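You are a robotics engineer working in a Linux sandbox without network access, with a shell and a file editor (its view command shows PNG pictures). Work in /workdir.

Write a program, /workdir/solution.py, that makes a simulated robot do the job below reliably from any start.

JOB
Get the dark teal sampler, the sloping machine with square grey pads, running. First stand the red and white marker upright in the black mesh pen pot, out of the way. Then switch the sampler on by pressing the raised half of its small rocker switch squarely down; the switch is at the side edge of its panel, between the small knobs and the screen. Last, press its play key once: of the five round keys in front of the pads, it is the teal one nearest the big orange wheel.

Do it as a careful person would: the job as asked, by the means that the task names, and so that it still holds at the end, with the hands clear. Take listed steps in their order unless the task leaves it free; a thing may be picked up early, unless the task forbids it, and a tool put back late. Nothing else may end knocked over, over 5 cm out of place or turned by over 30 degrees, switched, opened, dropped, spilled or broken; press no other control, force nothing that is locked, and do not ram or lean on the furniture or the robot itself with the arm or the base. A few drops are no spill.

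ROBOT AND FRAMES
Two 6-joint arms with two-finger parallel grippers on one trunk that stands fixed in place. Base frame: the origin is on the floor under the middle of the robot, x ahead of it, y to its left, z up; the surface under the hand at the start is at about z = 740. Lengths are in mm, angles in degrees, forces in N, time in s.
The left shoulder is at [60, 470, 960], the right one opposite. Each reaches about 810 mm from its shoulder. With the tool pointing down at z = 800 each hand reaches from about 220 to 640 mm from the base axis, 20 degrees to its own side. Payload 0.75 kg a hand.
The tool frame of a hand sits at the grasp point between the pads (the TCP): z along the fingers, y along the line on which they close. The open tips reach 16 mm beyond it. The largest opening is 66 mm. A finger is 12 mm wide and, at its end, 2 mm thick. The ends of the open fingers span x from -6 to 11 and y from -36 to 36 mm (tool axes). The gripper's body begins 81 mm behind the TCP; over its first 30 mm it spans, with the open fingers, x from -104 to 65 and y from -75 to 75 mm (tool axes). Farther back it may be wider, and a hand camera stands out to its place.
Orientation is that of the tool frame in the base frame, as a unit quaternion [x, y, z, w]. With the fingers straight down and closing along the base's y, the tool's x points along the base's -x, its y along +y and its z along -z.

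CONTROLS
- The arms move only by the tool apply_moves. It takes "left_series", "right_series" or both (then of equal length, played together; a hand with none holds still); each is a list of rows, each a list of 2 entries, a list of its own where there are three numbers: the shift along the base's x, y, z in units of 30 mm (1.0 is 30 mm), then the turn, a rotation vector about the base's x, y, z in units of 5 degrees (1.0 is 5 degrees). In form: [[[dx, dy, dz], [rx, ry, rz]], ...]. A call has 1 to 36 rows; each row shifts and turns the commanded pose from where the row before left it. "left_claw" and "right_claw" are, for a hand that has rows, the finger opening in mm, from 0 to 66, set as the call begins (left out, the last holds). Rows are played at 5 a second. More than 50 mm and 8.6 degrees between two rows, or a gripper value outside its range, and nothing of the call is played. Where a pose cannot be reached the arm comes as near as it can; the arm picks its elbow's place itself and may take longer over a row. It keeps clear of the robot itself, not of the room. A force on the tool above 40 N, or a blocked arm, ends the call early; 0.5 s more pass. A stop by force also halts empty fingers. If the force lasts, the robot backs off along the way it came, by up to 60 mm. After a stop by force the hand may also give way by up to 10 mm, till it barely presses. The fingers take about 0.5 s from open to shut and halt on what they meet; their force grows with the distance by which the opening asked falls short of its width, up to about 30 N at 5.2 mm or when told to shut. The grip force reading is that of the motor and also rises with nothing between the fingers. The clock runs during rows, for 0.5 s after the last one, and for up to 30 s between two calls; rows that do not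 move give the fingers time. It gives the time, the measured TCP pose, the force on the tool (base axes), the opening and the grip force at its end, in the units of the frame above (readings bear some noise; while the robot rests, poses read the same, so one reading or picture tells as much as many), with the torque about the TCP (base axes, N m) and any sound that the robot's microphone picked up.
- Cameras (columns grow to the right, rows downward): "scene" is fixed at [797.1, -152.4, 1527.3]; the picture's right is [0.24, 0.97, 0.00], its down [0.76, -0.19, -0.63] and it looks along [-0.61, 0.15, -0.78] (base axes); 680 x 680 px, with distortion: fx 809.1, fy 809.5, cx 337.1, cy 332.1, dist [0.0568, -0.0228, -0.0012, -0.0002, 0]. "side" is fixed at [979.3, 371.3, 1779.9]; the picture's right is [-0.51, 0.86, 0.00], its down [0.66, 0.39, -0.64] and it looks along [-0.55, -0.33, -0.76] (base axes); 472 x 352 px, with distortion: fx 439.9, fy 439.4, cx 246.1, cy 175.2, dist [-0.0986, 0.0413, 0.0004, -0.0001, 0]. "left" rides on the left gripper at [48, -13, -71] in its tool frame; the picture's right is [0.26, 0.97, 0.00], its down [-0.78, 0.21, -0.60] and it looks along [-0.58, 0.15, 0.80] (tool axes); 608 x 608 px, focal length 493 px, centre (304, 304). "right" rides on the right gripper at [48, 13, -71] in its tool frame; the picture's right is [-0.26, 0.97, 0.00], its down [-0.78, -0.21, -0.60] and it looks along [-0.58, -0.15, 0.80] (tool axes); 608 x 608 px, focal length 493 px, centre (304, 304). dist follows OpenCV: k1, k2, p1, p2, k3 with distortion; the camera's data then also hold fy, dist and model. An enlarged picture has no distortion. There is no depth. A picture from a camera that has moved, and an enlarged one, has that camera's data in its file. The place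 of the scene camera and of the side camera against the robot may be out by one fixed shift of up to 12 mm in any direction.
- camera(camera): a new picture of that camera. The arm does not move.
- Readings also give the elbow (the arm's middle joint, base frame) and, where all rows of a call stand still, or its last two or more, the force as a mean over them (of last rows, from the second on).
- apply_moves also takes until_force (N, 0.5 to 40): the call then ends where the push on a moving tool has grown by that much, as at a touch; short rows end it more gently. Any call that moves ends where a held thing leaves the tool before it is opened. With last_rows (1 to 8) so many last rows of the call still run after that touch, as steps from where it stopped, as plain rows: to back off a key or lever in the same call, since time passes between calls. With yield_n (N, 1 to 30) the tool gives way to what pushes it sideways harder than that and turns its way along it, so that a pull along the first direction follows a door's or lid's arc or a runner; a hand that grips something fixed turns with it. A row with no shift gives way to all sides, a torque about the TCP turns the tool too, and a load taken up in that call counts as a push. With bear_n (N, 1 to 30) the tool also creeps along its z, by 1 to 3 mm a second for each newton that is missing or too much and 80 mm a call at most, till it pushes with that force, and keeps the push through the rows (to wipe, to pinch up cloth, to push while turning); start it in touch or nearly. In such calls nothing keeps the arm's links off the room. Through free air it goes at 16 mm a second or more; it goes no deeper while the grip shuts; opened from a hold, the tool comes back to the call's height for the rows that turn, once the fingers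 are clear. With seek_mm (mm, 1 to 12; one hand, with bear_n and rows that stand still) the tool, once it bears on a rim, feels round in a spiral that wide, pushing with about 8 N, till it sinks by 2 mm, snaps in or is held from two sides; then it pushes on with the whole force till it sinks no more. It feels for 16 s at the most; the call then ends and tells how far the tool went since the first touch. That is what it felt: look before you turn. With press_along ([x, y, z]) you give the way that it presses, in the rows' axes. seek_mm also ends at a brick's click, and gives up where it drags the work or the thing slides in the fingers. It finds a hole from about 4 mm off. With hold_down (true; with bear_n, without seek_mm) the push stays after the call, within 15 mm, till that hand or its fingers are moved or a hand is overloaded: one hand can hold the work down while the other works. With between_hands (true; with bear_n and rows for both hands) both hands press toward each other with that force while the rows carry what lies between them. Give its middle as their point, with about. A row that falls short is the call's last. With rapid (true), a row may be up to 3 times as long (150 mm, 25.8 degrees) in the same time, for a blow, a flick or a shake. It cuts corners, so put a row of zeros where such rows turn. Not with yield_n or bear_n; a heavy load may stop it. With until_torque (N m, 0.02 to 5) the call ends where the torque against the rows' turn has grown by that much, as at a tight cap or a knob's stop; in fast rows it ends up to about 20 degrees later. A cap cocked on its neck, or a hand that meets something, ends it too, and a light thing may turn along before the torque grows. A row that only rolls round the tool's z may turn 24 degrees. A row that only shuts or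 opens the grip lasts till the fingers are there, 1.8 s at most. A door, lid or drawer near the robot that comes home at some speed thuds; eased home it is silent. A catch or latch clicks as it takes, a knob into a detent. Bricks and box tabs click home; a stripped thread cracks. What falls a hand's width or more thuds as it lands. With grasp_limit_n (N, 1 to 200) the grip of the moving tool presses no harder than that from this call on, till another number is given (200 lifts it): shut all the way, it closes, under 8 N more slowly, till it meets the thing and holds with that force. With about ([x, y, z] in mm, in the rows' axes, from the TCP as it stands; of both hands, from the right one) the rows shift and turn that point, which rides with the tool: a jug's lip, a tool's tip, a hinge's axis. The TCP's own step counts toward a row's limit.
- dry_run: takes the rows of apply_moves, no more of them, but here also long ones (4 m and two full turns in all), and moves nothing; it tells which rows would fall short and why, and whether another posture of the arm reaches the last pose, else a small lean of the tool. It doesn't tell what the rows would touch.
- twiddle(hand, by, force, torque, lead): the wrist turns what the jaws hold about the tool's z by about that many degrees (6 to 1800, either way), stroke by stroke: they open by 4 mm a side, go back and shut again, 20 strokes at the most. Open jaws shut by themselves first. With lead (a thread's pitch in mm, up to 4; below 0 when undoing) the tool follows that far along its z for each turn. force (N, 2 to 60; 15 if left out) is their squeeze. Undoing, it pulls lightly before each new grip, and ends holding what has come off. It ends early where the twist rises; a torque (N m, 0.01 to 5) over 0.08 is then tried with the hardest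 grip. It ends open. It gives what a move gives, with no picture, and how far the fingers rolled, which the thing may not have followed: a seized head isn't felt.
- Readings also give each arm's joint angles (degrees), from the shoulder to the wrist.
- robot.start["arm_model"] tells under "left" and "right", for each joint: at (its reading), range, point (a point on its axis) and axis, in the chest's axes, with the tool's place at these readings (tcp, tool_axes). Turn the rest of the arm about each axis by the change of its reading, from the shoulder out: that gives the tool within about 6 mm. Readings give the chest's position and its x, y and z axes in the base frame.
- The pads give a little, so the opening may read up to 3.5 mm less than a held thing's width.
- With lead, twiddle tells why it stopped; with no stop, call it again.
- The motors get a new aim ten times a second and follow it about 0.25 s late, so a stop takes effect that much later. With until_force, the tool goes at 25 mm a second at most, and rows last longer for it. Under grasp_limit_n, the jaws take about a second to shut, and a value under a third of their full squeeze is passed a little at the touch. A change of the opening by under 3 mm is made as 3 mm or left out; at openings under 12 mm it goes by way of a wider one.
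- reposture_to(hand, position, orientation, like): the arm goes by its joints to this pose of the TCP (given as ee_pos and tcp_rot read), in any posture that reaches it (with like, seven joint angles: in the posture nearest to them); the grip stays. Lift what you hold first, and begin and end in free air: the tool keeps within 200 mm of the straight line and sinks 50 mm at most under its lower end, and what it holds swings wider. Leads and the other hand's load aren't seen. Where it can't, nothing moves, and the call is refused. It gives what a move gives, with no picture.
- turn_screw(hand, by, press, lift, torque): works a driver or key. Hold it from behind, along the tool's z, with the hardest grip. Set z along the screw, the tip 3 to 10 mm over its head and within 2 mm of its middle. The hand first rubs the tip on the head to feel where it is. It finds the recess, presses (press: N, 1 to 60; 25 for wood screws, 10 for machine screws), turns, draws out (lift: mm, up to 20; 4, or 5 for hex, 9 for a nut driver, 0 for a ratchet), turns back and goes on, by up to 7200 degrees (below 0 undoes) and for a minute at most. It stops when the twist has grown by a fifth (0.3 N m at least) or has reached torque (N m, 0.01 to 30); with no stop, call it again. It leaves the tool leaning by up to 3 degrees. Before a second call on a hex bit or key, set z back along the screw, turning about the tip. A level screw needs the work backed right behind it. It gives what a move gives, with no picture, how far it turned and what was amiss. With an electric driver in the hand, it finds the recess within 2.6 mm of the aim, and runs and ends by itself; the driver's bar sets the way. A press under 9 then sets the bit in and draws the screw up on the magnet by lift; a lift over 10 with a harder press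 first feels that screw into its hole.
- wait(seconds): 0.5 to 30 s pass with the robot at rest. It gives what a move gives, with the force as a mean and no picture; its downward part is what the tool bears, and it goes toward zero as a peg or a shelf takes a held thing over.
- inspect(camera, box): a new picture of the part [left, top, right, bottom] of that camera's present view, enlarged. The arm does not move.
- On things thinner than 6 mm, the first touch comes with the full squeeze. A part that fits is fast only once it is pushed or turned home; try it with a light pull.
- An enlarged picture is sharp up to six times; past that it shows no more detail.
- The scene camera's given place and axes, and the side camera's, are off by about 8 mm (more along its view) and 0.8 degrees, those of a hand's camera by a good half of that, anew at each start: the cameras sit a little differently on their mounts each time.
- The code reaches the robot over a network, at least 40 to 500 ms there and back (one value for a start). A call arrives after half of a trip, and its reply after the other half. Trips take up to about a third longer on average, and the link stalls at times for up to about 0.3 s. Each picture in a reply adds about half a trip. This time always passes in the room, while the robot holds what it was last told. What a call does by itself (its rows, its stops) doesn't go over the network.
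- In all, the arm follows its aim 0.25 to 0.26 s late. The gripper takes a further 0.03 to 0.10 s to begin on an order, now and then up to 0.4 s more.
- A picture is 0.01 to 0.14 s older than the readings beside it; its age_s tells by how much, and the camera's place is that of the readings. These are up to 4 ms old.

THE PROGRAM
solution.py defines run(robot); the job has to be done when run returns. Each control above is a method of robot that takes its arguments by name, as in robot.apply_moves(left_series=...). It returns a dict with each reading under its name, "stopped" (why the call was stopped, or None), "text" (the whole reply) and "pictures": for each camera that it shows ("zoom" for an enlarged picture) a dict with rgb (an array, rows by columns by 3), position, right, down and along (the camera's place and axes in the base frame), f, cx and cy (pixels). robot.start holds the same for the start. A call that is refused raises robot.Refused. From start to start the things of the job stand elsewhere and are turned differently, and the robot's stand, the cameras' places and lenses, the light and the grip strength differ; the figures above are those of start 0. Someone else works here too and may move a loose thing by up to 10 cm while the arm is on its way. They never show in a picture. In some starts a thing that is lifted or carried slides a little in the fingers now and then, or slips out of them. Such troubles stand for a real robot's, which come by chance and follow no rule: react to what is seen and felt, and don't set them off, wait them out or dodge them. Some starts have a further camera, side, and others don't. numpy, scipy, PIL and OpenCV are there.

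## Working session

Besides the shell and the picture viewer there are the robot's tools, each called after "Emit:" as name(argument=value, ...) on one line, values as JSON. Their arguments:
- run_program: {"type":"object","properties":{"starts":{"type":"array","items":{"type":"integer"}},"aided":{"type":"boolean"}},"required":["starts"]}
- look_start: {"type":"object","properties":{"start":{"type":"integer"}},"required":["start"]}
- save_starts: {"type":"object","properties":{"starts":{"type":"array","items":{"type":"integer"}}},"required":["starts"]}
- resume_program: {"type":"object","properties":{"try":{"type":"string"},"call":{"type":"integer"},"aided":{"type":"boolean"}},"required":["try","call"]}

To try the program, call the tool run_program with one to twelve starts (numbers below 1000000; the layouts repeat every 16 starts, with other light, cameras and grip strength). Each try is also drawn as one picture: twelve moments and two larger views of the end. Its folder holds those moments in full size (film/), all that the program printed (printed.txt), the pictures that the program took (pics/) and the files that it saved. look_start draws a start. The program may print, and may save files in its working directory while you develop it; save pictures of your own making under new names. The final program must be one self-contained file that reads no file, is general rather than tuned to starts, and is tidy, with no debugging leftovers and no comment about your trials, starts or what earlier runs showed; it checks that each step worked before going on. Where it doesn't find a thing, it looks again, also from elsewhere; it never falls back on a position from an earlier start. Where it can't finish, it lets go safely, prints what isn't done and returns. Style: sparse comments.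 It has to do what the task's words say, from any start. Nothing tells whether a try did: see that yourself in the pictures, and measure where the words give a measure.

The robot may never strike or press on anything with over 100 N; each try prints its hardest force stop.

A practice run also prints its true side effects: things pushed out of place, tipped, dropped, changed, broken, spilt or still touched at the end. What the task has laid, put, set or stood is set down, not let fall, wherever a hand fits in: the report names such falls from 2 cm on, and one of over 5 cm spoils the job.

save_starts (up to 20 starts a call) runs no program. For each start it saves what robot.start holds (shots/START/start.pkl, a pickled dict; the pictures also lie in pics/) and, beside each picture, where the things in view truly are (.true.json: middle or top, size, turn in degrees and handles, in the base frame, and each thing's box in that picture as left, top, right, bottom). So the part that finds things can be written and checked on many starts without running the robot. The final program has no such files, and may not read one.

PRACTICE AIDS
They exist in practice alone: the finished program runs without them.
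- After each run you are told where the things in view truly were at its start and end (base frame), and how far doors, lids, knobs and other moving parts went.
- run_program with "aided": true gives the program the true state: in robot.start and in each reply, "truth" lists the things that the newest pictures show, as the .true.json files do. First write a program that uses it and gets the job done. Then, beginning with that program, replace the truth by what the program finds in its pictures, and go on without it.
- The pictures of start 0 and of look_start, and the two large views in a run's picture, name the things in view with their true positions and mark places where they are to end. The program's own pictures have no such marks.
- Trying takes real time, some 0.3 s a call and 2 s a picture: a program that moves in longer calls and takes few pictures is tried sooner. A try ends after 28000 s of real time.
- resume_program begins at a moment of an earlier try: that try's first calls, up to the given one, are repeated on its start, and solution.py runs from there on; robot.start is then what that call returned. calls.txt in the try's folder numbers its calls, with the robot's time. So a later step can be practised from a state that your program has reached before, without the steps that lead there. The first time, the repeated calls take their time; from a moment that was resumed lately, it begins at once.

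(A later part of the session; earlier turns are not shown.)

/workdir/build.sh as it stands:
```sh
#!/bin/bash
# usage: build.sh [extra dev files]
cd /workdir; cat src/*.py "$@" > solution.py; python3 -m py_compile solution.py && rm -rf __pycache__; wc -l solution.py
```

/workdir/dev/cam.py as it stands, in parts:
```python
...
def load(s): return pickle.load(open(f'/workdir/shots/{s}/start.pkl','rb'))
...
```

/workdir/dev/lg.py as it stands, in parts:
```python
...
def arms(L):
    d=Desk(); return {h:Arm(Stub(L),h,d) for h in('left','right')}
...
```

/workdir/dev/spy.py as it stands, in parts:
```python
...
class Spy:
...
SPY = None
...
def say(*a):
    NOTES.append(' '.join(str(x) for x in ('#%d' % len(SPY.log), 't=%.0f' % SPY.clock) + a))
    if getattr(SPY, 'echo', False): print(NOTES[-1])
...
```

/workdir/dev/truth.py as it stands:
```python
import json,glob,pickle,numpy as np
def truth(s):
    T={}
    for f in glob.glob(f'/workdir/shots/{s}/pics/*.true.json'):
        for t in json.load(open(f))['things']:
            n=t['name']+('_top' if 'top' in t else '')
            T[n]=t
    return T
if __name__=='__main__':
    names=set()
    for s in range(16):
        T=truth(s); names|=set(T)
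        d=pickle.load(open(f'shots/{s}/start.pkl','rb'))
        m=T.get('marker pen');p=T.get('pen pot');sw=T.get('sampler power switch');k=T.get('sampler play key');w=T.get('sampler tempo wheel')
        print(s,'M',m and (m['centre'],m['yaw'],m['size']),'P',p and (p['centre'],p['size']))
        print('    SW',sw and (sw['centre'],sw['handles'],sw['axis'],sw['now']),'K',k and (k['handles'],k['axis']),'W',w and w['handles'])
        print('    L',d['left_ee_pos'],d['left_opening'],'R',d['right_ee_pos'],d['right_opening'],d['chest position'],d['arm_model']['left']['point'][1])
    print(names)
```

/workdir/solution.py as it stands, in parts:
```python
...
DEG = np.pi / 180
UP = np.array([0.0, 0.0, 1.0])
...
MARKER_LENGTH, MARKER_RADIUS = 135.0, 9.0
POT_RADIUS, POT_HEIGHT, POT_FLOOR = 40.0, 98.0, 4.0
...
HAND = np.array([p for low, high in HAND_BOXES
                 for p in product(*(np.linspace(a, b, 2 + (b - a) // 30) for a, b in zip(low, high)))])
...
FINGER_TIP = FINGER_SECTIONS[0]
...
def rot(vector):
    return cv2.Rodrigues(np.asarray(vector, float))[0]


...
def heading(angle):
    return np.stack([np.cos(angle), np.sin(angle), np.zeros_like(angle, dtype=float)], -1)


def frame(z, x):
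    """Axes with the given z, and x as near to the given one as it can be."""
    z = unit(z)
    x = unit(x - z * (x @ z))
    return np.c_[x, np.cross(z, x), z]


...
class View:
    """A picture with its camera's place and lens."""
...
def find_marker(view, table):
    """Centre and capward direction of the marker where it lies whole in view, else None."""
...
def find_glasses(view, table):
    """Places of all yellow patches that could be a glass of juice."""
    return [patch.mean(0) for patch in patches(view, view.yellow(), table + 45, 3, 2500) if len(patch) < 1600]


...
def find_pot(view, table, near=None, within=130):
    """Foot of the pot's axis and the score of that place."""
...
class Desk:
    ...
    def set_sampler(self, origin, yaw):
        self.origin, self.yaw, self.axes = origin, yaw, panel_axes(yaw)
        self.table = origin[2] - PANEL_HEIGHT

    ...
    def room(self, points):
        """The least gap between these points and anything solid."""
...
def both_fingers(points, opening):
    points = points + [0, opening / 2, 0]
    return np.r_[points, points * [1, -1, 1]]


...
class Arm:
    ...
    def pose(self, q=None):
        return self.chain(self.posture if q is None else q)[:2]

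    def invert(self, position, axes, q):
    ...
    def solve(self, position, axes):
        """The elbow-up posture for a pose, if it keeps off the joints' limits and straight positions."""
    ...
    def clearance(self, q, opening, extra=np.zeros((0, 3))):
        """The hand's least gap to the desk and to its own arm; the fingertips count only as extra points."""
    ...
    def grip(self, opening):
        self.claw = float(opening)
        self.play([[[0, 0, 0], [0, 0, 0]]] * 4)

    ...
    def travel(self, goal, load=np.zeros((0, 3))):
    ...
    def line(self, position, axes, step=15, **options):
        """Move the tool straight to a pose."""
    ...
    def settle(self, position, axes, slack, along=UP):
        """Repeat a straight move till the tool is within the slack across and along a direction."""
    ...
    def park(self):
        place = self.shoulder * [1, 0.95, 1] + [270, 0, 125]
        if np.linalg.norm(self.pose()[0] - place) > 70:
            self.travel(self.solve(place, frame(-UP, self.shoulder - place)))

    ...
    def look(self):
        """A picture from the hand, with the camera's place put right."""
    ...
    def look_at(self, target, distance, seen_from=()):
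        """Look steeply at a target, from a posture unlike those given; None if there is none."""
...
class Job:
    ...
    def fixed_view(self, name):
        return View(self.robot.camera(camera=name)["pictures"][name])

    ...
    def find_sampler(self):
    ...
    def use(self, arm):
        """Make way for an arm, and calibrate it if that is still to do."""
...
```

```bash
cd /workdir && cat > dev/e4.py <<'EOF'


GRIP_FROM_TOP = 24.0

def grasp_poses(centre, axis, table):
    """Cost, position and axes of slanted grasps near an end, the fingers pointing along the marker."""
    poses = []
    for down, slant, lean in product((-axis, axis), (28, 34, 22, 40), (0, 12, -12, 22, -22, 32, -32)):
        axes = rot(down * lean * DEG) @ frame(np.sin(slant * DEG) * down - np.cos(slant * DEG) * UP, -down)
        spot = centre - down * (MARKER_LENGTH / 2 - GRIP_FROM_TOP)
        lowest = (both_fingers(FINGER_TIP, 2 * MARKER_RADIUS) @ axes[2]).min()
        depth = min((table + 0.5 - spot[2] - lowest + 3 * axes[2, 0]) / -axes[2, 2], -8 + 0 * lean) if 0 else None
        back = (table + 0.5 - lowest - spot[2] + 3 * axes[2, 0]) / -axes[2, 2]
        position = spot - axes @ [3, 0, min(back, 11.5)]
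        poses.append((0.5 * abs(slant - 28) + 0.6 * abs(lean) + 8 * (down @ axis > 0), position, axes, down))
    return sorted(poses, key=lambda pose: pose[0])


def marker_points(foot, down):
    side = frame(down, np.array([0.0, 1, 0.01]))
    return np.array([foot - s * down + MARKER_RADIUS * e for s in np.linspace(0, MARKER_LENGTH, 6)
                     for e in (side[:, 0], -side[:, 0], side[:, 1], -side[:, 1])])


def place_plan(arm, foot, down):
    desk, best = arm.desk, (np.inf, None)
    for angle in np.arange(0, 360, 10) * DEG:
        axes = frame(-UP, heading(angle)) @ frame(down, UP).T
        position = desk.pot + POT_FLOOR * UP - axes @ foot
        postures = [arm.solve(p, axes) for p in (position, position + 125 * UP, position - 60 * axes[:, 2] + 20 * UP)]
        if any(q is None for q in postures):
            continue
        gap = min(arm.clearance(q, 45, both_fingers(FINGER_TIP, 45)) for q in postures)
        body = min(arm.desk.room(arm.pose(q)[0] + HAND @ axes.T) for q in postures)
        cost = 2 * max(35 - body, 0) + sum(3 * abs(q[3]) + 20 * max(0.7 - q[4], 0) + 20 * max(0.9 - q[2], 0) for q in postures[:2])
        if gap > 3 and cost < best[0]:
            best = cost, axes, gap, body
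    return best


def grasp_plan(arm, centre, axis):
    best = np.inf, None
    places = {}
    for cost, position, axes, down in grasp_poses(centre, axis, arm.desk.table):
        if cost >= best[0]:
            break
        postures = [arm.solve(p, axes) for p in (position, position - 70 * axes[:, 2])]
        if any(q is None for q in postures):
            continue
        gap = min(arm.clearance(q, 44) for q in postures)
        body = min(arm.desk.room(arm.pose(q)[0] + HAND @ axes.T) for q in postures)
        if gap < 3:
            continue
        foot, along = (centre + down * MARKER_LENGTH / 2 - position) @ axes, down @ axes
        key = round(along[2], 2)
        if key not in places:
            places[key] = place_plan(arm, foot, along)
        cost += 2 * max(25 - body, 0) + places[key][0] + 20 * max(0.6 - postures[0][4], 0)
        if cost < best[0]:
            best = cost, position, axes, foot, along, gap, body, places[key]
    return best


def tr(tag):
    T = {t['name']: t for t in getattr(SPY, 'truth', {'things': []})['things'] if 'centre' in t} if isinstance(getattr(SPY, 'truth', None), dict) else {t['name']: t for t in getattr(SPY, 'truth', []) if 'centre' in t}
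    say('TRUTH', tag, *[(n, T[n]['centre'], T[n]['yaw'], T[n]['tilt']) for n in ('marker pen', 'pen pot') if n in T])


def run(robot):
    job = Job(robot); desk = job.desk
    job.find_sampler()
    views = [View(robot.start["pictures"][name]) for name in job.fixed + ["right", "left"]]
    tr('start')
    marker = next(m for m in (find_marker(v, desk.table) for v in views) if m)
    desk.pot = max((find_pot(v, desk.table) for v in views), key=lambda f: f[1])[0]
    desk.glasses = find_glasses(views[0], desk.table)
    say('rough', marker, desk.pot, desk.glasses)
    arm = min(job.arms, key=lambda a: grasp_plan(a, *marker)[0])
    job.use(arm)
    def snap(tag):
        v = arm.look(); tr(tag); SPY.log[-1][2]['snap'] = dict(tag=tag, pos=v.position, axes=v.axes, pose=arm.pose(), table=desk.table, pot=desk.pot, held=held, marker=marker, opening=arm.opening, errors=arm.errors, side=arm.side)
        return v
    def scene(tag):
        job.fixed_view('scene'); tr(tag + ' scene')
    held = None
    v = arm.look_at(desk.pot + 50 * UP, 260); tr('pot')
    desk.pot, s = find_pot(v, desk.table, desk.pot); say('pot', desk.pot, s)
    v = arm.look_at(marker[0], 230); tr('marker')
    marker = find_marker(v, desk.table); say('marker', marker)
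    cost, position, axes, foot, down, gap, body, pl = grasp_plan(arm, *marker)
    say('plan', cost, position, axes[:, 2], foot, down * 100, gap, body, pl[0], pl[2:])
    arm.claw = 44
    arm.travel(arm.solve(position - 70 * axes[:, 2], axes))
    snap('hover')
    arm.settle(position - 25 * axes[:, 2], axes, (3, 4), axes[:, 2])
    snap('near')
    arm.settle(position, axes, (3, 1.5))
    snap('at')
    arm.grip(0); say('grip', arm.opening)
    p, R = arm.pose(); d = axes @ down
    held = foot, down = (marker[0] + d * MARKER_LENGTH / 2 - p) @ R, d @ R
    snap('gripped')
    arm.line(p + 60 * UP, R)
    snap('lifted'); scene('lifted')
    c, axes, g, b = place_plan(arm, foot, down)
    position = desk.pot + POT_FLOOR * UP - axes @ foot
    arm.travel(arm.solve(position + 125 * UP, axes), marker_points(foot, down))
    snap('over'); scene('over')
    if arm.opening < 12: print('lost'); return
    arm.settle(position + 105 * UP, axes, (4, 5))
    snap('rim')
    arm.settle(position + 50 * UP, axes, (4, 5))
    snap('inside')
    arm.settle(position + 12 * UP, axes, (3, 4))
    arm.settle(position, axes, (3, 2))
    snap('down')
    arm.grip(45)
    snap('open')
    arm.line(position - 60 * axes[:, 2] + 20 * UP, axes)
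    snap('back'); scene('back')
    arm.look_at(desk.pot + 90 * UP, 260); tr('end')
    arm.park(); scene('end')
EOF
./build.sh dev/e4.py dev/spy.py
cat > /tmp/g.py <<'EOF'
import sys,pickle,time; sys.path.insert(0,'/workdir/dev')
import numpy as np
from cam import load
from truth import truth
G={}; exec(open('/workdir/solution.py').read(),G); globals().update({k:v for k,v in G.items() if not k.startswith('__')})
class R:
    class Refused(Exception): pass
for s in range(16):
    r=R(); r.start=load(s); G['SPY']=Spy(r)
    job=Job(r); T=truth(s); desk=job.desk
    sw=T['sampler power switch']; ax=sw['axis']; desk.set_sampler(np.array(sw['centre'],float)-[0,0,4],np.arctan2(-ax[0],ax[1]))
    desk.pot=np.r_[T['pen pot']['centre'][:2],740.]; desk.glasses=[np.r_[np.array(sw['centre'][:2])+[-102,219],740.]] if s!=4 else []
    m=T['marker pen']; 
    for arm in job.arms:
        t=time.time(); P=grasp_plan(arm,np.array(m['centre']),heading(m['yaw']*DEG))
        if P[1] is None: print(s,arm.side,None,'%.1f'%(time.time()-t)); continue
        cost,p,Rr,foot,down,gap,body,pl=P
        d=Rr@down
        print(s,arm.side,'cost %.0f'%cost,'slant %.0f lean %.0f capup %d'%(np.arcsin(down[2])/DEG,np.arcsin(Rr[2,1])/DEG,d@heading(m['yaw']*DEG)<0),p,'gap %.0f %.0f'%(gap,body),'place %.0f az %.0f gap %.0f %.0f'%(pl[0],np.arctan2(pl[1][1,2],pl[1][0,2])/DEG,pl[2],pl[3]),arm.solve(p,Rr)/DEG,arm.solve(desk.pot+4*UP-pl[1]@foot,pl[1])/DEG,'%.1f'%(time.time()-t))
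EOF
python3 /tmp/g.py
```

```text
988 solution.py
0 left None 0.2
0 right cost 31 slant 28 lean 12 capup 1 [252.9  18.6 759.8] gap 10 18 place 10 az 100 gap 11 38 [ 59.   43.1  90.2  43.8  38.8 -68. ] [57.7 59.9 51.1 71.1 39.  90.6] 0.3
1 left cost 11 slant 28 lean 0 capup 0 [317.2  29.7 757.9] gap 15 36 place 3 az 90 gap 10 41 [ 69.   56.8  61.1 -24.8  77.8 127.7] [ 62.9  38.5  95.3 -24.5 104.1 -19.8] 0.4
1 right cost 33 slant 28 lean 0 capup 0 [317.2  29.7 757.9] gap 15 36 place 21 az 90 gap 10 41 [ 65.3  43.4  89.  -19.6  21.6  31.8] [ 69.2  62.2  46.7  60.6  21.1 110.9] 0.2
2 left None 0.2
2 right None 0.1
3 left cost 47 slant 22 lean 12 capup 1 [288.3 112.9 759.8] gap 10 10 place 6 az -130 gap 11 35 [ 68.8  36.6 101.8 -33.1  49.9  90.8] [ 16.6  30.  119.7  59.2  82.1  27.8] 0.5
3 right cost 54 slant 22 lean 12 capup 1 [288.3 112.9 759.8] gap 10 10 place 13 az 110 gap 11 36 [ 74.1  59.7  53.6 -22.8  51.1  87.5] [61.  64.2 46.5 79.1 45.4 82. ] 0.2Traceback (most recent call last):
  File "/tmp/g.py", line 12, in <module>
    desk.pot=np.r_[T['pen pot']['centre'][:2],740.]; desk.glasses=[np.r_[np.array(sw['centre'][:2])+[-102,219],740.]] if s!=4 else []
                   ~^^^^^^^^^^^
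KeyError: 'pen pot'
```

```bash
cd /workdir && cat > /tmp/h.py <<'EOF'
import sys,pickle,time; sys.path.insert(0,'/workdir/dev')
import numpy as np
from cam import load
from truth import truth
G={}; exec(open('/workdir/solution.py').read(),G); globals().update({k:v for k,v in G.items() if not k.startswith('__')})
class R:
    class Refused(Exception): pass
for s in map(int,sys.argv[1:]):
    r=R(); r.start=load(s); G['SPY']=Spy(r)
    job=Job(r); T=truth(s); desk=job.desk
    sw=T['sampler power switch']; ax=sw['axis']; desk.set_sampler(np.array(sw['centre'],float)-[0,0,4],np.arctan2(-ax[0],ax[1]))
    desk.pot=np.r_[T['pen pot']['centre'][:2],740.]; desk.glasses=[np.r_[np.array(sw['centre'][:2])+[-102,219],740.]] if s!=4 else []
    m=T['marker pen']; arm=job.arms[0]
    print(arm.limits.T/DEG, arm.shoulder)
    for cost,p,A,down in grasp_poses(np.array(m['centre']),heading(m['yaw']*DEG),740)[:30]:
        q=arm.solve(p,A); q2=arm.solve(p-70*A[:,2],A); q0=arm.invert(p,A,arm.zero)
        print(round(cost),down,p,'slant %.0f lean %.0f'%(np.arcsin(down@A[:,2])/DEG,np.arcsin(A[2,1])/DEG),q is not None,q2 is not None,None if q0 is None else (q0/DEG, round(arm.clearance(q0,44))))
EOF
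python3 /tmp/h.py 0 2
```

```text
[[-175. -104.    2. -175. -105. -175.]
 [ 175.   70.  178.  175.  126.  175.]] [ 60.  470.1 959.9]
0 [-0.1  1.  -0. ] [250.5  19.5 757.9] slant 28 lean -0 True False (array([ 69.6,  64.8,  44.5,  -6.3,  97.9, 167.2]), 0)
3 [-0.1  1.  -0. ] [250.6  18.5 757.8] slant 34 lean -0 False False (array([ 70. ,  74. ,  27.9,  -7.7, 111.2, 166.4]), -1)
3 [-0.1  1.  -0. ] [250.3  20.5 757.8] slant 22 lean 0 True True (array([ 69.1,  58.5,  55.7,  -5.1,  87.2, 167.3]), -1)
6 [-0.1  1.  -0. ] [250.7  17.6 757.5] slant 40 lean -0 False False None
7 [-0.1  1.  -0. ] [252.9  18.6 759.8] slant 28 lean 12 False False (array([ 66. ,  69.2,  35.9,   2.3, 105. , 159.9]), 10)
7 [-0.1  1.  -0. ] [248.3  18.1 759.8] slant 28 lean -12 False False (array([ 73.4,  63. ,  48.6, -15.1,  94.8, 175.7]), -14)
8 [ 0.1 -1.   0. ] [239.5 108.5 757.9] slant 28 lean -0 False True (array([  58. ,   25.9,  128. ,   88. ,   11.4, -110.4]), -17)
10 [-0.1  1.  -0. ] [253.   17.3 759.7] slant 34 lean 12 False False None
10 [-0.1  1.  -0. ] [248.5  16.8 759.7] slant 34 lean -12 False False (array([ 73.5,  71.2,  34.1, -15.9, 106.9, 173.9]), -16)
10 [-0.1  1.  -0. ] [252.7  19.9 759.8] slant 22 lean 12 True False (array([ 65.2,  61.9,  49.2,   4. ,  93.5, 159.2]), 12)
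10 [-0.1  1.  -0. ] [248.2  19.3 759.8] slant 22 lean -12 False False (array([ 73.3,  57. ,  59.3, -14.7,  84.3, 176.7]), -16)
11 [ 0.1 -1.   0. ] [239.4 109.5 757.8] slant 34 lean -0 True True (array([  56.4,   26.6,  131.4,  121.5,   17. , -145.2]), -22)
11 [ 0.1 -1.   0. ] [239.7 107.5 757.8] slant 22 lean 0 False True (array([ 59.4,  26.1, 124. ,  42.2,  12.9, -63.6]), -12)
13 [-0.1  1.  -0. ] [254.9  18.6 759.7] slant 28 lean 22 False False (array([ 63.1,  76.4,  23.2,   9.6, 114.2, 155.8]), 5)
13 [-0.1  1.  -0. ] [246.3  17.6 759.7] slant 28 lean -22 False False (array([ 76.6,  63. ,  50.6, -22.5,  93.7, 183.1]), -29)
13 [-0.1  1.  -0. ] [253.1  16.1 759.5] slant 40 lean 12 False False None
13 [-0.1  1.  -0. ] [248.7  15.5 759.5] slant 40 lean -12 False False None
14 [ 0.1 -1.   0. ] [239.3 110.4 757.5] slant 40 lean -0 True True (array([  54.9,   28.1,  134.4,  135.6,   25.6, -160.9]), -23)
15 [ 0.1 -1.   0. ] [237.1 109.4 759.8] slant 28 lean 12 False False (array([ 64.6,  24.9, 131.3,  13.1,  -6.6, -34.9]), -32)
15 [ 0.1 -1.   0. ] [241.7 109.9 759.8] slant 28 lean -12 True True (array([ 51.8,  27.9, 124. ,  71.2,  25. , -93.5]), -17)
16 [-0.1  1.  -0. ] [255.   17.4 759.4] slant 34 lean 22 False False None
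16 [-0.1  1.  -0. ] [246.6  16.4 759.4] slant 34 lean -22 False False (array([ 76.4,  70.5,  37.1, -22.7, 105.2, 180.6]), -27)
16 [-0.1  1.  -0. ] [254.9  19.8 759.9] slant 22 lean 22 False False (array([ 62.1,  66.4,  41.8,  11.2, 100.4, 154. ]), 6)
16 [-0.1  1.  -0. ] [246.1  18.8 759.9] slant 22 lean -22 False False (array([ 76.7,  57.1,  61. , -22.9,  83.6, 185. ]), -29)
18 [ 0.1 -1.   0. ] [237.  110.7 759.7] slant 34 lean 12 False False (array([ 62.9,  25.7, 134.8,  -6.1, -16.3, -17.4]), -34)
18 [ 0.1 -1.   0. ] [241.5 111.2 759.7] slant 34 lean -12 True True (array([  50.4,   28.3,  127.7,   91.9,   26.5, -115.2]), -24)
18 [ 0.1 -1.   0. ] [237.3 108.1 759.8] slant 22 lean 12 False False (array([ 66. ,  25. , 127.3, -54. ,   5.3,  33.6]), -27)
18 [ 0.1 -1.   0. ] [241.8 108.7 759.8] slant 22 lean -12 True True (array([ 53.3,  28.3, 120. ,  51.3,  26.9, -72.9]), -10)
19 [-0.1  1.  -0. ] [256.7  18.8 758.8] slant 28 lean 32 False False None
19 [-0.1  1.  -0. ] [244.6  17.3 758.8] slant 28 lean -32 True False (array([ 79.5,  64.1,  51.4, -29.8,  94.3, 190.4]), -39)
[[-175. -104.    2. -175. -105. -175.]
 [ 175.   70.  178.  175.  126.  175.]] [ 60.2 469.9 960. ]
0 [ 0.9  0.4 -0. ] [262.4 122.2 757.9] slant 28 lean 0 True True (array([ 73.2,  34.5, 108.4, -39.5,  47.2, 125.1]), -24)
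3 [ 0.9  0.4 -0. ] [261.5 121.8 757.8] slant 34 lean -0 True True (array([ 75.9,  36.4, 107.7, -45.2,  51.2, 131.7]), -29)
3 [ 0.9  0.4 -0. ] [263.4 122.6 757.8] slant 22 lean 0 True True (array([ 70.4,  33. , 108.9, -32.6,  43.9, 117.2]), -15)
6 [ 0.9  0.4 -0. ] [260.7 121.5 757.5] slant 40 lean -0 True True (array([ 78.4,  38.6, 106.6, -49.9,  55.7, 137.2]), -33)
7 [ 0.9  0.4 -0. ] [262.2 119.6 759.8] slant 28 lean 12 True True (array([ 72.9,  39.4,  98.2, -31.1,  60.8, 111.8]), -19)
7 [ 0.9  0.4 -0. ] [260.5 123.9 759.8] slant 28 lean -12 True True (array([ 74. ,  30.6, 117.8, -55.1,  36.3, 145.8]), -29)
8 [-0.9 -0.4  0. ] [345.6 155.8 757.9] slant 28 lean 0 True True (array([  36.8,   42.7,   90.7,   26.4,   64.5, -136.5]), -22)
10 [ 0.9  0.4 -0. ] [261.  119.2 759.7] slant 34 lean 12 True True (array([ 75.4,  40.9,  98. , -36.6,  63.2, 117.1]), -26)
10 [ 0.9  0.4 -0. ] [259.3 123.4 759.7] slant 34 lean -12 True True (array([ 76.9,  32.8, 116.5, -59.4,  42.2, 152.1]), -34)
10 [ 0.9  0.4 -0. ] [263.4 120.1 759.8] slant 22 lean 12 True True (array([ 70.3,  38.3,  98.2, -25.3,  59. , 106. ]), -9)
10 [ 0.9  0.4 -0. ] [261.7 124.4 759.8] slant 22 lean -12 True True (array([ 70.8,  28.8, 118.7, -48.4,  30.8, 137. ]), -21)
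11 [-0.9 -0.4  0. ] [346.5 156.2 757.8] slant 34 lean -0 True True (array([  34.9,   45.5,   87.5,   29.9,   70. , -139.3]), -27)
11 [-0.9 -0.4  0. ] [344.6 155.4 757.8] slant 22 lean 0 True True (array([  39. ,   40.1,   93.7,   22.4,   59.2, -132.8]), -15)
13 [ 0.9  0.4 -0. ] [262.7 117.7 759.7] slant 28 lean 22 True True (array([ 72.6,  44.8,  89. , -27.5,  72.4, 103.7]), -16)
13 [ 0.9  0.4 -0. ] [259.5 125.7 759.7] slant 28 lean -22 False True (array([ 74.6,  29.2, 124.8, -77.5,  31.1, 172.5]), -33)
13 [ 0.9  0.4 -0. ] [259.8 118.7 759.5] slant 40 lean 12 True True (array([ 77.8,  42.7,  97.7, -41.5,  66. , 121.9]), -31)
13 [ 0.9  0.4 -0. ] [258.1 122.9 759.5] slant 40 lean -12 True True (array([ 79.6,  35.5, 114.7, -62.2,  48.4, 156.7]), -37)
14 [-0.9 -0.4  0. ] [347.3 156.5 757.5] slant 40 lean -0 True True (array([  33.2,   48.6,   84. ,   33. ,   75.6, -141.5]), -31)
15 [-0.9 -0.4  0. ] [345.8 158.4 759.8] slant 28 lean 12 True True (array([  34. ,   38.7,   99.8,   36.9,   55. , -152.2]), -21)
15 [-0.9 -0.4  0. ] [347.5 154.1 759.8] slant 28 lean -12 True True (array([  39. ,   48. ,   79.9,   19.3,   77. , -124.5]), -20)
16 [ 0.9  0.4 -0. ] [261.6 117.3 759.4] slant 34 lean 22 True True (array([ 75. ,  45.9,  89.4, -32.6,  73.6, 107.7]), -23)
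16 [ 0.9  0.4 -0. ] [258.4 125.1 759.4] slant 34 lean -22 False True (array([ 77.7,  31.7, 123. , -77.1,  38.2, 175.1]), -37)
16 [ 0.9  0.4 -0. ] [263.9 118.  759.9] slant 22 lean 22 True True (array([ 70.1,  44. ,  88.5, -22.3,  71.6,  99.5]), -7)
16 [ 0.9  0.4 -0. ] [260.6 126.2 759.9] slant 22 lean -22 True True (array([ 71.1,  27.2, 126.1, -76.5,  23.8, 168.3]), -28)
18 [-0.9 -0.4  0. ] [347.  158.8 759.7] slant 34 lean 12 True True (array([  32.2,   41.8,   96. ,   39. ,   61.6, -154.5]), -27)
18 [-0.9 -0.4  0. ] [348.7 154.6 759.7] slant 34 lean -12 True True (array([  37. ,   50.5,   77.1,   23.2,   81.4, -126.9]), -26)
18 [-0.9 -0.4  0. ] [344.6 157.9 759.8] slant 22 lean 12 True True (array([  36.2,   35.9,  103.2,   34.2,   48.3, -148.9]), -18)
18 [-0.9 -0.4  0. ] [346.3 153.6 759.8] slant 22 lean -12 True True (array([  41.2,   45.7,   82.6,   15. ,   72.8, -121.6]), -13)
19 [ 0.9  0.4 -0. ] [263.4 116.  758.8] slant 28 lean 32 True True (array([ 72.3,  51. ,  79.4, -25.7,  84.1,  96.9]), -11)
19 [ 0.9  0.4 -0. ] [258.8 127.4 758.8] slant 28 lean -32 True True (array([  75.2,   29.7,  130.7, -104.1,   32.7,  203.7]), -36)
```

```bash
cd /workdir && python3 - <<'EOF'
import re
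s=open('dev/e4.py').read()
s=s.replace("(28, 34, 22, 40), (0, 12, -12, 22, -22, 32, -32)","(28, 34, 22, 16, 10), (0, 12, -12, 22, -22, 32, -32)")
s=s.replace("        depth = min((table + 0.5 - spot[2] - lowest + 3 * axes[2, 0]) / -axes[2, 2], -8 + 0 * lean) if 0 else None\n","")
s=s.replace("axes = frame(-UP, heading(angle)) @ frame(down, UP).T","lean = np.clip(26 * DEG - np.arcsin(down[2]), 0, 15 * DEG)\n        axes = rot(np.cross(UP, heading(angle)) * lean) @ frame(-UP, heading(angle)) @ frame(down, UP).T")
open('dev/e4.py','w').write(s)
s=open('/tmp/g.py').read()
s=s.replace("T['pen pot']['centre'][:2]","(T['pen pot']['centre'][:2] if 'pen pot' in T else [512,-55])")
open('/tmp/g.py','w').write(s)
EOF
./build.sh dev/e4.py dev/spy.py; python3 /tmp/g.py | cut -c1-200
```

```text
988 solution.py
0 left cost 31 slant 16 lean 22 capup 1 [254.8  21.1 760. ] gap 8 24 place 9 az 80 gap 9 32 [ 61.1  60.2  53.3  13.4  90.1 152.2] [ 61.4  47.6  78.1 -36.3 108.3 -32.3] 0.6
0 right cost 31 slant 28 lean 12 capup 1 [252.9  18.6 759.8] gap 10 18 place 10 az 100 gap 11 38 [ 59.   43.1  90.2  43.8  38.8 -68. ] [57.7 59.9 51.1 71.1 39.  90.6] 0.4
1 left cost 11 slant 28 lean 0 capup 0 [317.2  29.7 757.9] gap 15 36 place 3 az 90 gap 10 41 [ 69.   56.8  61.1 -24.8  77.8 127.7] [ 62.9  38.5  95.3 -24.5 104.1 -19.8] 0.8
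1 right cost 33 slant 28 lean 0 capup 0 [317.2  29.7 757.9] gap 15 36 place 21 az 90 gap 10 41 [ 65.3  43.4  89.  -19.6  21.6  31.8] [ 69.2  62.2  46.7  60.6  21.1 110.9] 0.3
2 left cost 67 slant 10 lean 22 capup 1 [266.2 118.9 760. ] gap 9 11 place 16 az 90 gap 7 29 [ 65.   43.3  87.3 -11.7  71.3  90.9] [ 57.4  40.8  93.9 -30.3 104.3 -23.3] 0.5
2 right None 0.1
3 left cost 38 slant 10 lean 22 capup 1 [290.5 110.8 760. ] gap 9 27 place 16 az 80 gap 7 29 [ 65.5  43.2  87.4 -19.4  67.   75. ] [ 66.   40.4  94.7 -31.4 103.5 -24. ] 0.9
3 right cost 51 slant 16 lean 22 capup 1 [289.3 110.8 760. ] gap 8 19 place 19 az 100 gap 9 32 [ 70.9  54.   66.1 -13.6  34.8  82.5] [65.  61.8 48.9 73.9 32.4 91.8] 0.3
4 left cost 8 slant 28 lean 0 capup 1 [326.4 -42.9 757.9] gap 15 39 place 8 az -10 gap 10 45 [  53.3   64.7   44.8   28.8   75.5 -104.4] [ 61.3  58.   55.3 -72.9  46.2 -83.7] 0.3
4 right cost 17 slant 22 lean -12 capup 1 [327.5 -44.9 759.8] gap 12 28 place 7 az -20 gap 11 40 [  50.8   57.6   58.    18.1   82.3 -167.9] [ 59.6  56.8  59.  -69.9  70.3 -70.2] 0.4
5 left cost 12 slant 28 lean -12 capup 1 [308.2  89.8 759.8] gap 10 39 place 5 az 80 gap 11 46 [  59.7   57.7   59.7   -6.4   92.3 -167. ] [ 53.7  49.4  72.6 -41.6 105.6 -39.6] 0.4
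5 right None 0.2
6 left cost 16 slant 22 lean 0 capup 0 [300.7  47.2 757.8] gap 16 28 place 5 az -140 gap 10 38 [ 64.6  56.3  60.3 -10.3  83.1 154.5] [ 19.7  26.2 123.8  51.7  81.3  25.8] 0.8
6 right cost 27 slant 22 lean 0 capup 0 [300.7  47.2 757.8] gap 16 28 place 16 az 100 gap 10 38 [ 61.8  47.1  79.3  16.2  34.7 -37. ] [68.6 61.7 49.2 73.8 29.2 93.3] 0.3
7 left cost 10 slant 22 lean 0 capup 1 [312.1 118.8 757.8] gap 16 25 place 2 az 100 gap 10 38 [ 61.2  30.4 114.5 -39.8  24.1  79.3] [ 58.7  35.4 103.7 -19.5 102.5 -14.1] 0.8
7 right None 0.1
8 left cost 50 slant 16 lean 22 capup 0 [237.7  17.5 760. ] gap 8 18 place 9 az 80 gap 9 32 [ 63.4  59.8  54.1  12.7  90.1 150.5] [ 65.1  39.   96.  -31.8 102.2 -24.5] 0.5
8 right cost 60 slant 28 lean 22 capup 0 [237.7  15.  759.7] gap 5 13 place 14 az 100 gap 11 43 [ 57.8  44.3  90.1  50.2  44.8 -66.2] [64.2 61.8 47.2 67.9 33.9 97.4] 0.3
9 left cost 43 slant 16 lean 22 capup 1 [242.2 142.3 760. ] gap 8 18 place 9 az 80 gap 9 32 [ 60.2  42.2  90.7   1.3  74.  126.4] [ 55.8  45.9  81.6 -40.3 104.1 -34.8] 0.9
9 right cost 70 slant 28 lean 22 capup 1 [241.3 140.1 759.7] gap 5 8 place 24 az 80 gap 11 48 [ 67.1  56.8  63.6  36.5  36.6 -22.8] [ 61.9  64.4  41.9  52.2  20.4 120.9] 0.2
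10 left cost 26 slant 16 lean -12 capup 1 [319.8  75.  759.5] gap 13 29 place 12 az -150 gap 8 31 [  51.9   50.9   70.4   11.6   75.5 -112. ] [ 28.2  29.5 116.7  50.2  84.3  28.4] 0.9
10 right cost 45 slant 10 lean -22 capup 1 [319.7  72.7 760. ] gap 9 45 place 23 az 110 gap 7 29 [  56.8   63.5   45.6   25.5   67.4 -153.4] [66.3 63.1 47.4 75.2 40.4 87.1] 0.2
11 left cost 30 slant 22 lean 22 capup 1 [287.8  92.3 759.9] gap 6 21 place 5 az 70 gap 10 36 [ 67.5  50.4  75.1 -19.7  79.5 100.1] [ 54.1  42.   89.5 -48.4  95.  -38.5] 1.0
11 right None 0.1
12 left cost 11 slant 28 lean 0 capup 0 [303.6 100.1 757.9] gap 15 27 place 3 az 90 gap 10 41 [ 66.1  47.2  81.1 -22.6  71.6 140. ] [ 60.2  38.3  95.7 -26.8 103.1 -21.6] 0.2
12 right None 0.2
13 left cost 18 slant 22 lean 0 capup 0 [307.8  54.6 757.8] gap 16 25 place 6 az 60 gap 10 38 [ 66.6  37.9  98.4 -32.4  35.6  81.8] [ 61.7  56.2  60.3 -51.7 103.2 -51.4] 0.5
13 right cost 28 slant 22 lean 0 capup 0 [307.8  54.6 757.8] gap 16 25 place 16 az 90 gap 10 32 [ 72.   59.7  53.3 -24.   65.8  91.7] [50.8 57.3 58.2 80.4 35.2 82. ] 0.3
14 left cost 33 slant 16 lean -22 capup 1 [305.8  50.3 760. ] gap 8 24 place 12 az 70 gap 9 31 [ 51.   53.5  67.2  21.9  77.2 -79.2] [ 67.2  45.6  82.3 -39.2 104.6 -33.7] 0.8
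14 right cost 60 slant 22 lean 22 capup 0 [254.8 -22.4 759.9] gap 6 13 place 9 az 100 gap 11 36 [ 58.9  35.4 107.1  57.1  22.5 -42.7] [58.9 54.8 62.9 83.  36.6 77.7] 0.4
15 left cost 12 slant 28 lean 0 capup 0 [328.3   7.3 757.9] gap 15 36 place 4 az 70 gap 10 38 [ 69.1  60.9  52.6 -25.8  79.9 121.7] [ 67.8  47.8  76.  -38.2 106.4 -35.6] 0.8
15 right cost 21 slant 28 lean 0 capup 0 [328.3   7.3 757.9] gap 15 36 place 8 az 100 gap 10 45 [ 63.8  41.6  92.9 -25.4  20.7  40.6] [57.8 53.5 64.4 79.6 37.1 79.8] 0.4
```

```bash
cd /workdir && python3 - <<'EOF'
s=open('dev/e4.py').read()
s=s.replace("(28, 34, 22, 16, 10), (0, 12, -12, 22, -22, 32, -32)","(28, 21, 14, 7, 0), (0, 7, -7, 14, -14, 21, -21)")
s=s.replace("0.5 * abs(slant - 28) + 0.6 * abs(lean) + 8 * (down @ axis > 0)","0.4 * abs(slant - 28) + 0.06 * lean ** 2 + 5 * (down @ axis > 0)")
s=s.replace("2 * max(25 - body, 0)","2 * max(22 - body, 0)").replace("2 * max(35 - body, 0)","1 * max(30 - body, 0)")
open('dev/e4.py','w').write(s)
EOF
./build.sh dev/e4.py dev/spy.py; python3 /tmp/g.py | cut -c1-200 | grep -v 'right None'
```

```text
988 solution.py
0 left cost 24 slant 14 lean 14 capup 1 [252.9  21.5 759.6] gap 12 21 place 4 az 80 gap 8 31 [ 63.4  55.3  61.3   8.2  81.5 156.2] [ 61.   47.1  79.4 -36.4 107.6 -32.1] 0.7
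0 right cost 29 slant 21 lean 14 capup 1 [253.2  20.  760. ] gap 11 21 place 12 az 100 gap 10 37 [ 59.8  45.6  82.9  32.7  47.2 -56.2] [58.1 62.  48.2 73.4 38.8 89.4] 0.3
1 left cost 6 slant 21 lean -0 capup 1 [374.1  97.4 757.8] gap 17 25 place 3 az 90 gap 9 36 [  41.5   43.6   86.3   26.7   52.8 -105.4] [ 62.5  38.6  96.9 -25.3 104.3 -19.5] 0.5
1 right cost 30 slant 28 lean 0 capup 0 [317.2  29.7 757.9] gap 15 36 place 21 az 90 gap 10 41 [ 65.3  43.4  89.  -19.6  21.6  31.8] [ 69.2  62.2  46.7  60.6  21.1 110.9] 0.2
2 left cost 49 slant 7 lean 7 capup 1 [265.9 122.4 758. ] gap 8 8 place 10 az 90 gap 6 23 [ 63.1  34.6 102.1  -9.8  50.1  91.4] [ 57.5  42.5  93.2 -31.2 106.2 -23. ] 0.7
3 left cost 37 slant 14 lean 21 capup 1 [289.7 111.  760.1] gap 9 21 place 4 az 80 gap 8 30 [ 66.9  42.   90.3 -23.2  64.   78.6] [ 66.3  40.2  93.7 -30.9 103.6 -24.3] 1.0
3 right cost 47 slant 21 lean 14 capup 1 [288.4 112.5 760. ] gap 11 12 place 12 az 100 gap 11 39 [ 73.6  58.3  56.6 -21.7  47.7  87.4] [64.5 59.7 53.1 77.  32.4 87.9] 0.3
4 left cost 8 slant 28 lean 0 capup 1 [326.4 -42.9 757.9] gap 15 39 place 8 az -10 gap 10 45 [  53.3   64.7   44.8   28.8   75.5 -104.4] [ 61.3  58.   55.3 -72.9  46.2 -83.7] 0.2
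4 right cost 10 slant 21 lean 0 capup 1 [325.4 -43.5 757.8] gap 17 47 place 7 az -20 gap 9 36 [  54.8   60.    52.4    8.3   87.  -158.1] [ 59.2  57.1  58.6 -70.   70.  -70.4] 0.3
5 left cost 14 slant 14 lean -7 capup 1 [307.   93.  758.6] gap 15 42 place 5 az 70 gap 8 31 [  58.9   46.1   79.4   -5.1   69.4 -168.9] [ 54.   44.4  85.2 -48.6  96.2 -40. ] 0.5
6 left cost 13 slant 28 lean -7 capup 0 [299.4  45.6 759.1] gap 12 25 place 5 az -150 gap 10 33 [ 67.6  59.1  56.2 -17.4  88.  160.5] [ 21.8  28.1 117.   44.1  85.9  26.8] 0.9
6 right cost 22 slant 28 lean -0 capup 0 [300.7  46.2 757.9] gap 15 21 place 13 az 100 gap 10 41 [ 60.8  45.4  85.   27.3  26.8 -48.2] [68.3 59.8 51.5 70.7 29.4 95.7] 0.3
7 left cost 8 slant 21 lean 7 capup 1 [311.4 117.7 759. ] gap 14 24 place 2 az 100 gap 9 36 [ 63.4  32.4 109.8 -37.7  33.5  76.1] [ 58.7  35.3 103.9 -19.6 102.5 -14.1] 0.5
8 left cost 46 slant 14 lean 14 capup 0 [235.9  18.1 759.6] gap 12 12 place 3 az 90 gap 8 31 [ 65.6  54.8  62.3   7.6  81.2 154.5] [ 61.6  40.7  92.7 -26.4 105.8 -21.1] 0.7
8 right cost 66 slant 14 lean 14 capup 0 [235.9  18.1 759.6] gap 12 12 place 22 az 90 gap 8 31 [ 63.   45.6  81.2  24.8  50.4 -43.8] [ 67.9  63.8  45.1  66.9  21.6 104.5] 0.3
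9 left cost 43 slant 14 lean 14 capup 1 [240.7 143.6 759.6] gap 12 12 place 4 az 80 gap 8 31 [ 61.7  37.5  98.   -1.5  64.1 130.8] [ 55.4  45.5  82.7 -40.5 103.4 -34.6] 0.9
9 right cost 79 slant 28 lean 21 capup 1 [241.1 140.1 759.8] gap 5 8 place 24 az 80 gap 11 48 [ 67.4  56.6  63.7  34.9  36.1 -21.7] [ 61.9  64.4  41.9  52.2  20.4 120.9] 0.1
10 left cost 12 slant 14 lean 0 capup 1 [318.2  76.8 757.4] gap 18 21 place 5 az -150 gap 7 31 [  51.2   43.3   85.    15.6   57.4 -119. ] [ 29.   29.5 117.4  50.9  83.5  28.1] 0.9
10 right cost 51 slant 7 lean -21 capup 1 [318.9  72.8 759.7] gap 10 49 place 17 az 110 gap 7 25 [  57.7   61.2   49.8   23.3   63.1 -152.2] [66.  63.4 48.8 81.8 40.6 80.9] 0.2
11 left cost 15 slant 14 lean 7 capup 1 [288.1  96.2 758.6] gap 15 22 place 6 az 60 gap 7 31 [ 64.7  40.1  91.8 -16.1  57.1 102.7] [ 54.1  37.6  99.5 -55.4  85.9 -38.6] 0.8
12 left cost 8 slant 28 lean 0 capup 0 [303.6 100.1 757.9] gap 15 27 place 3 az 90 gap 10 41 [ 66.1  47.2  81.1 -22.6  71.6 140. ] [ 60.2  38.3  95.7 -26.8 103.1 -21.6] 0.3
13 left cost 13 slant 21 lean -0 capup 0 [308.   54.6 757.8] gap 17 26 place 6 az 60 gap 9 36 [ 66.2  38.   97.9 -30.4  36.   79.7] [ 61.6  56.   60.8 -51.8 102.9 -51.3] 0.5
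13 right cost 17 slant 21 lean -0 capup 0 [308.   54.6 757.8] gap 17 26 place 9 az 90 gap 9 31 [ 71.7  59.7  53.1 -22.8  65.9  90.8] [50.9 57.7 57.4 80.  35.1 82.6] 0.3
14 left cost 31 slant 14 lean -14 capup 1 [303.9  50.8 759.6] gap 12 17 place 4 az 70 gap 8 31 [ 52.7  48.1  76.1  19.2  66.1 -80.1] [ 66.8  45.2  83.3 -39.3 103.9 -33.5] 0.9
14 right cost 55 slant 14 lean 14 capup 0 [254.4 -19.9 759.6] gap 12 12 place 11 az 100 gap 8 28 [ 61.9  36.9  99.3  24.   30.2 -10.9] [60.  57.9 57.2 79.8 36.  82.4] 0.4
15 left cost 9 slant 28 lean 0 capup 0 [328.3   7.3 757.9] gap 15 36 place 4 az 70 gap 10 38 [ 69.1  60.9  52.6 -25.8  79.9 121.7] [ 67.8  47.8  76.  -38.2 106.4 -35.6] 0.6
15 right cost 18 slant 21 lean 0 capup 0 [329.1   8.1 757.8] gap 17 44 place 9 az 100 gap 9 36 [ 62.9  43.5  86.4 -12.4  30.7  27.5] [58.2 55.3 62.2 82.5 37.2 78. ] 0.4
```

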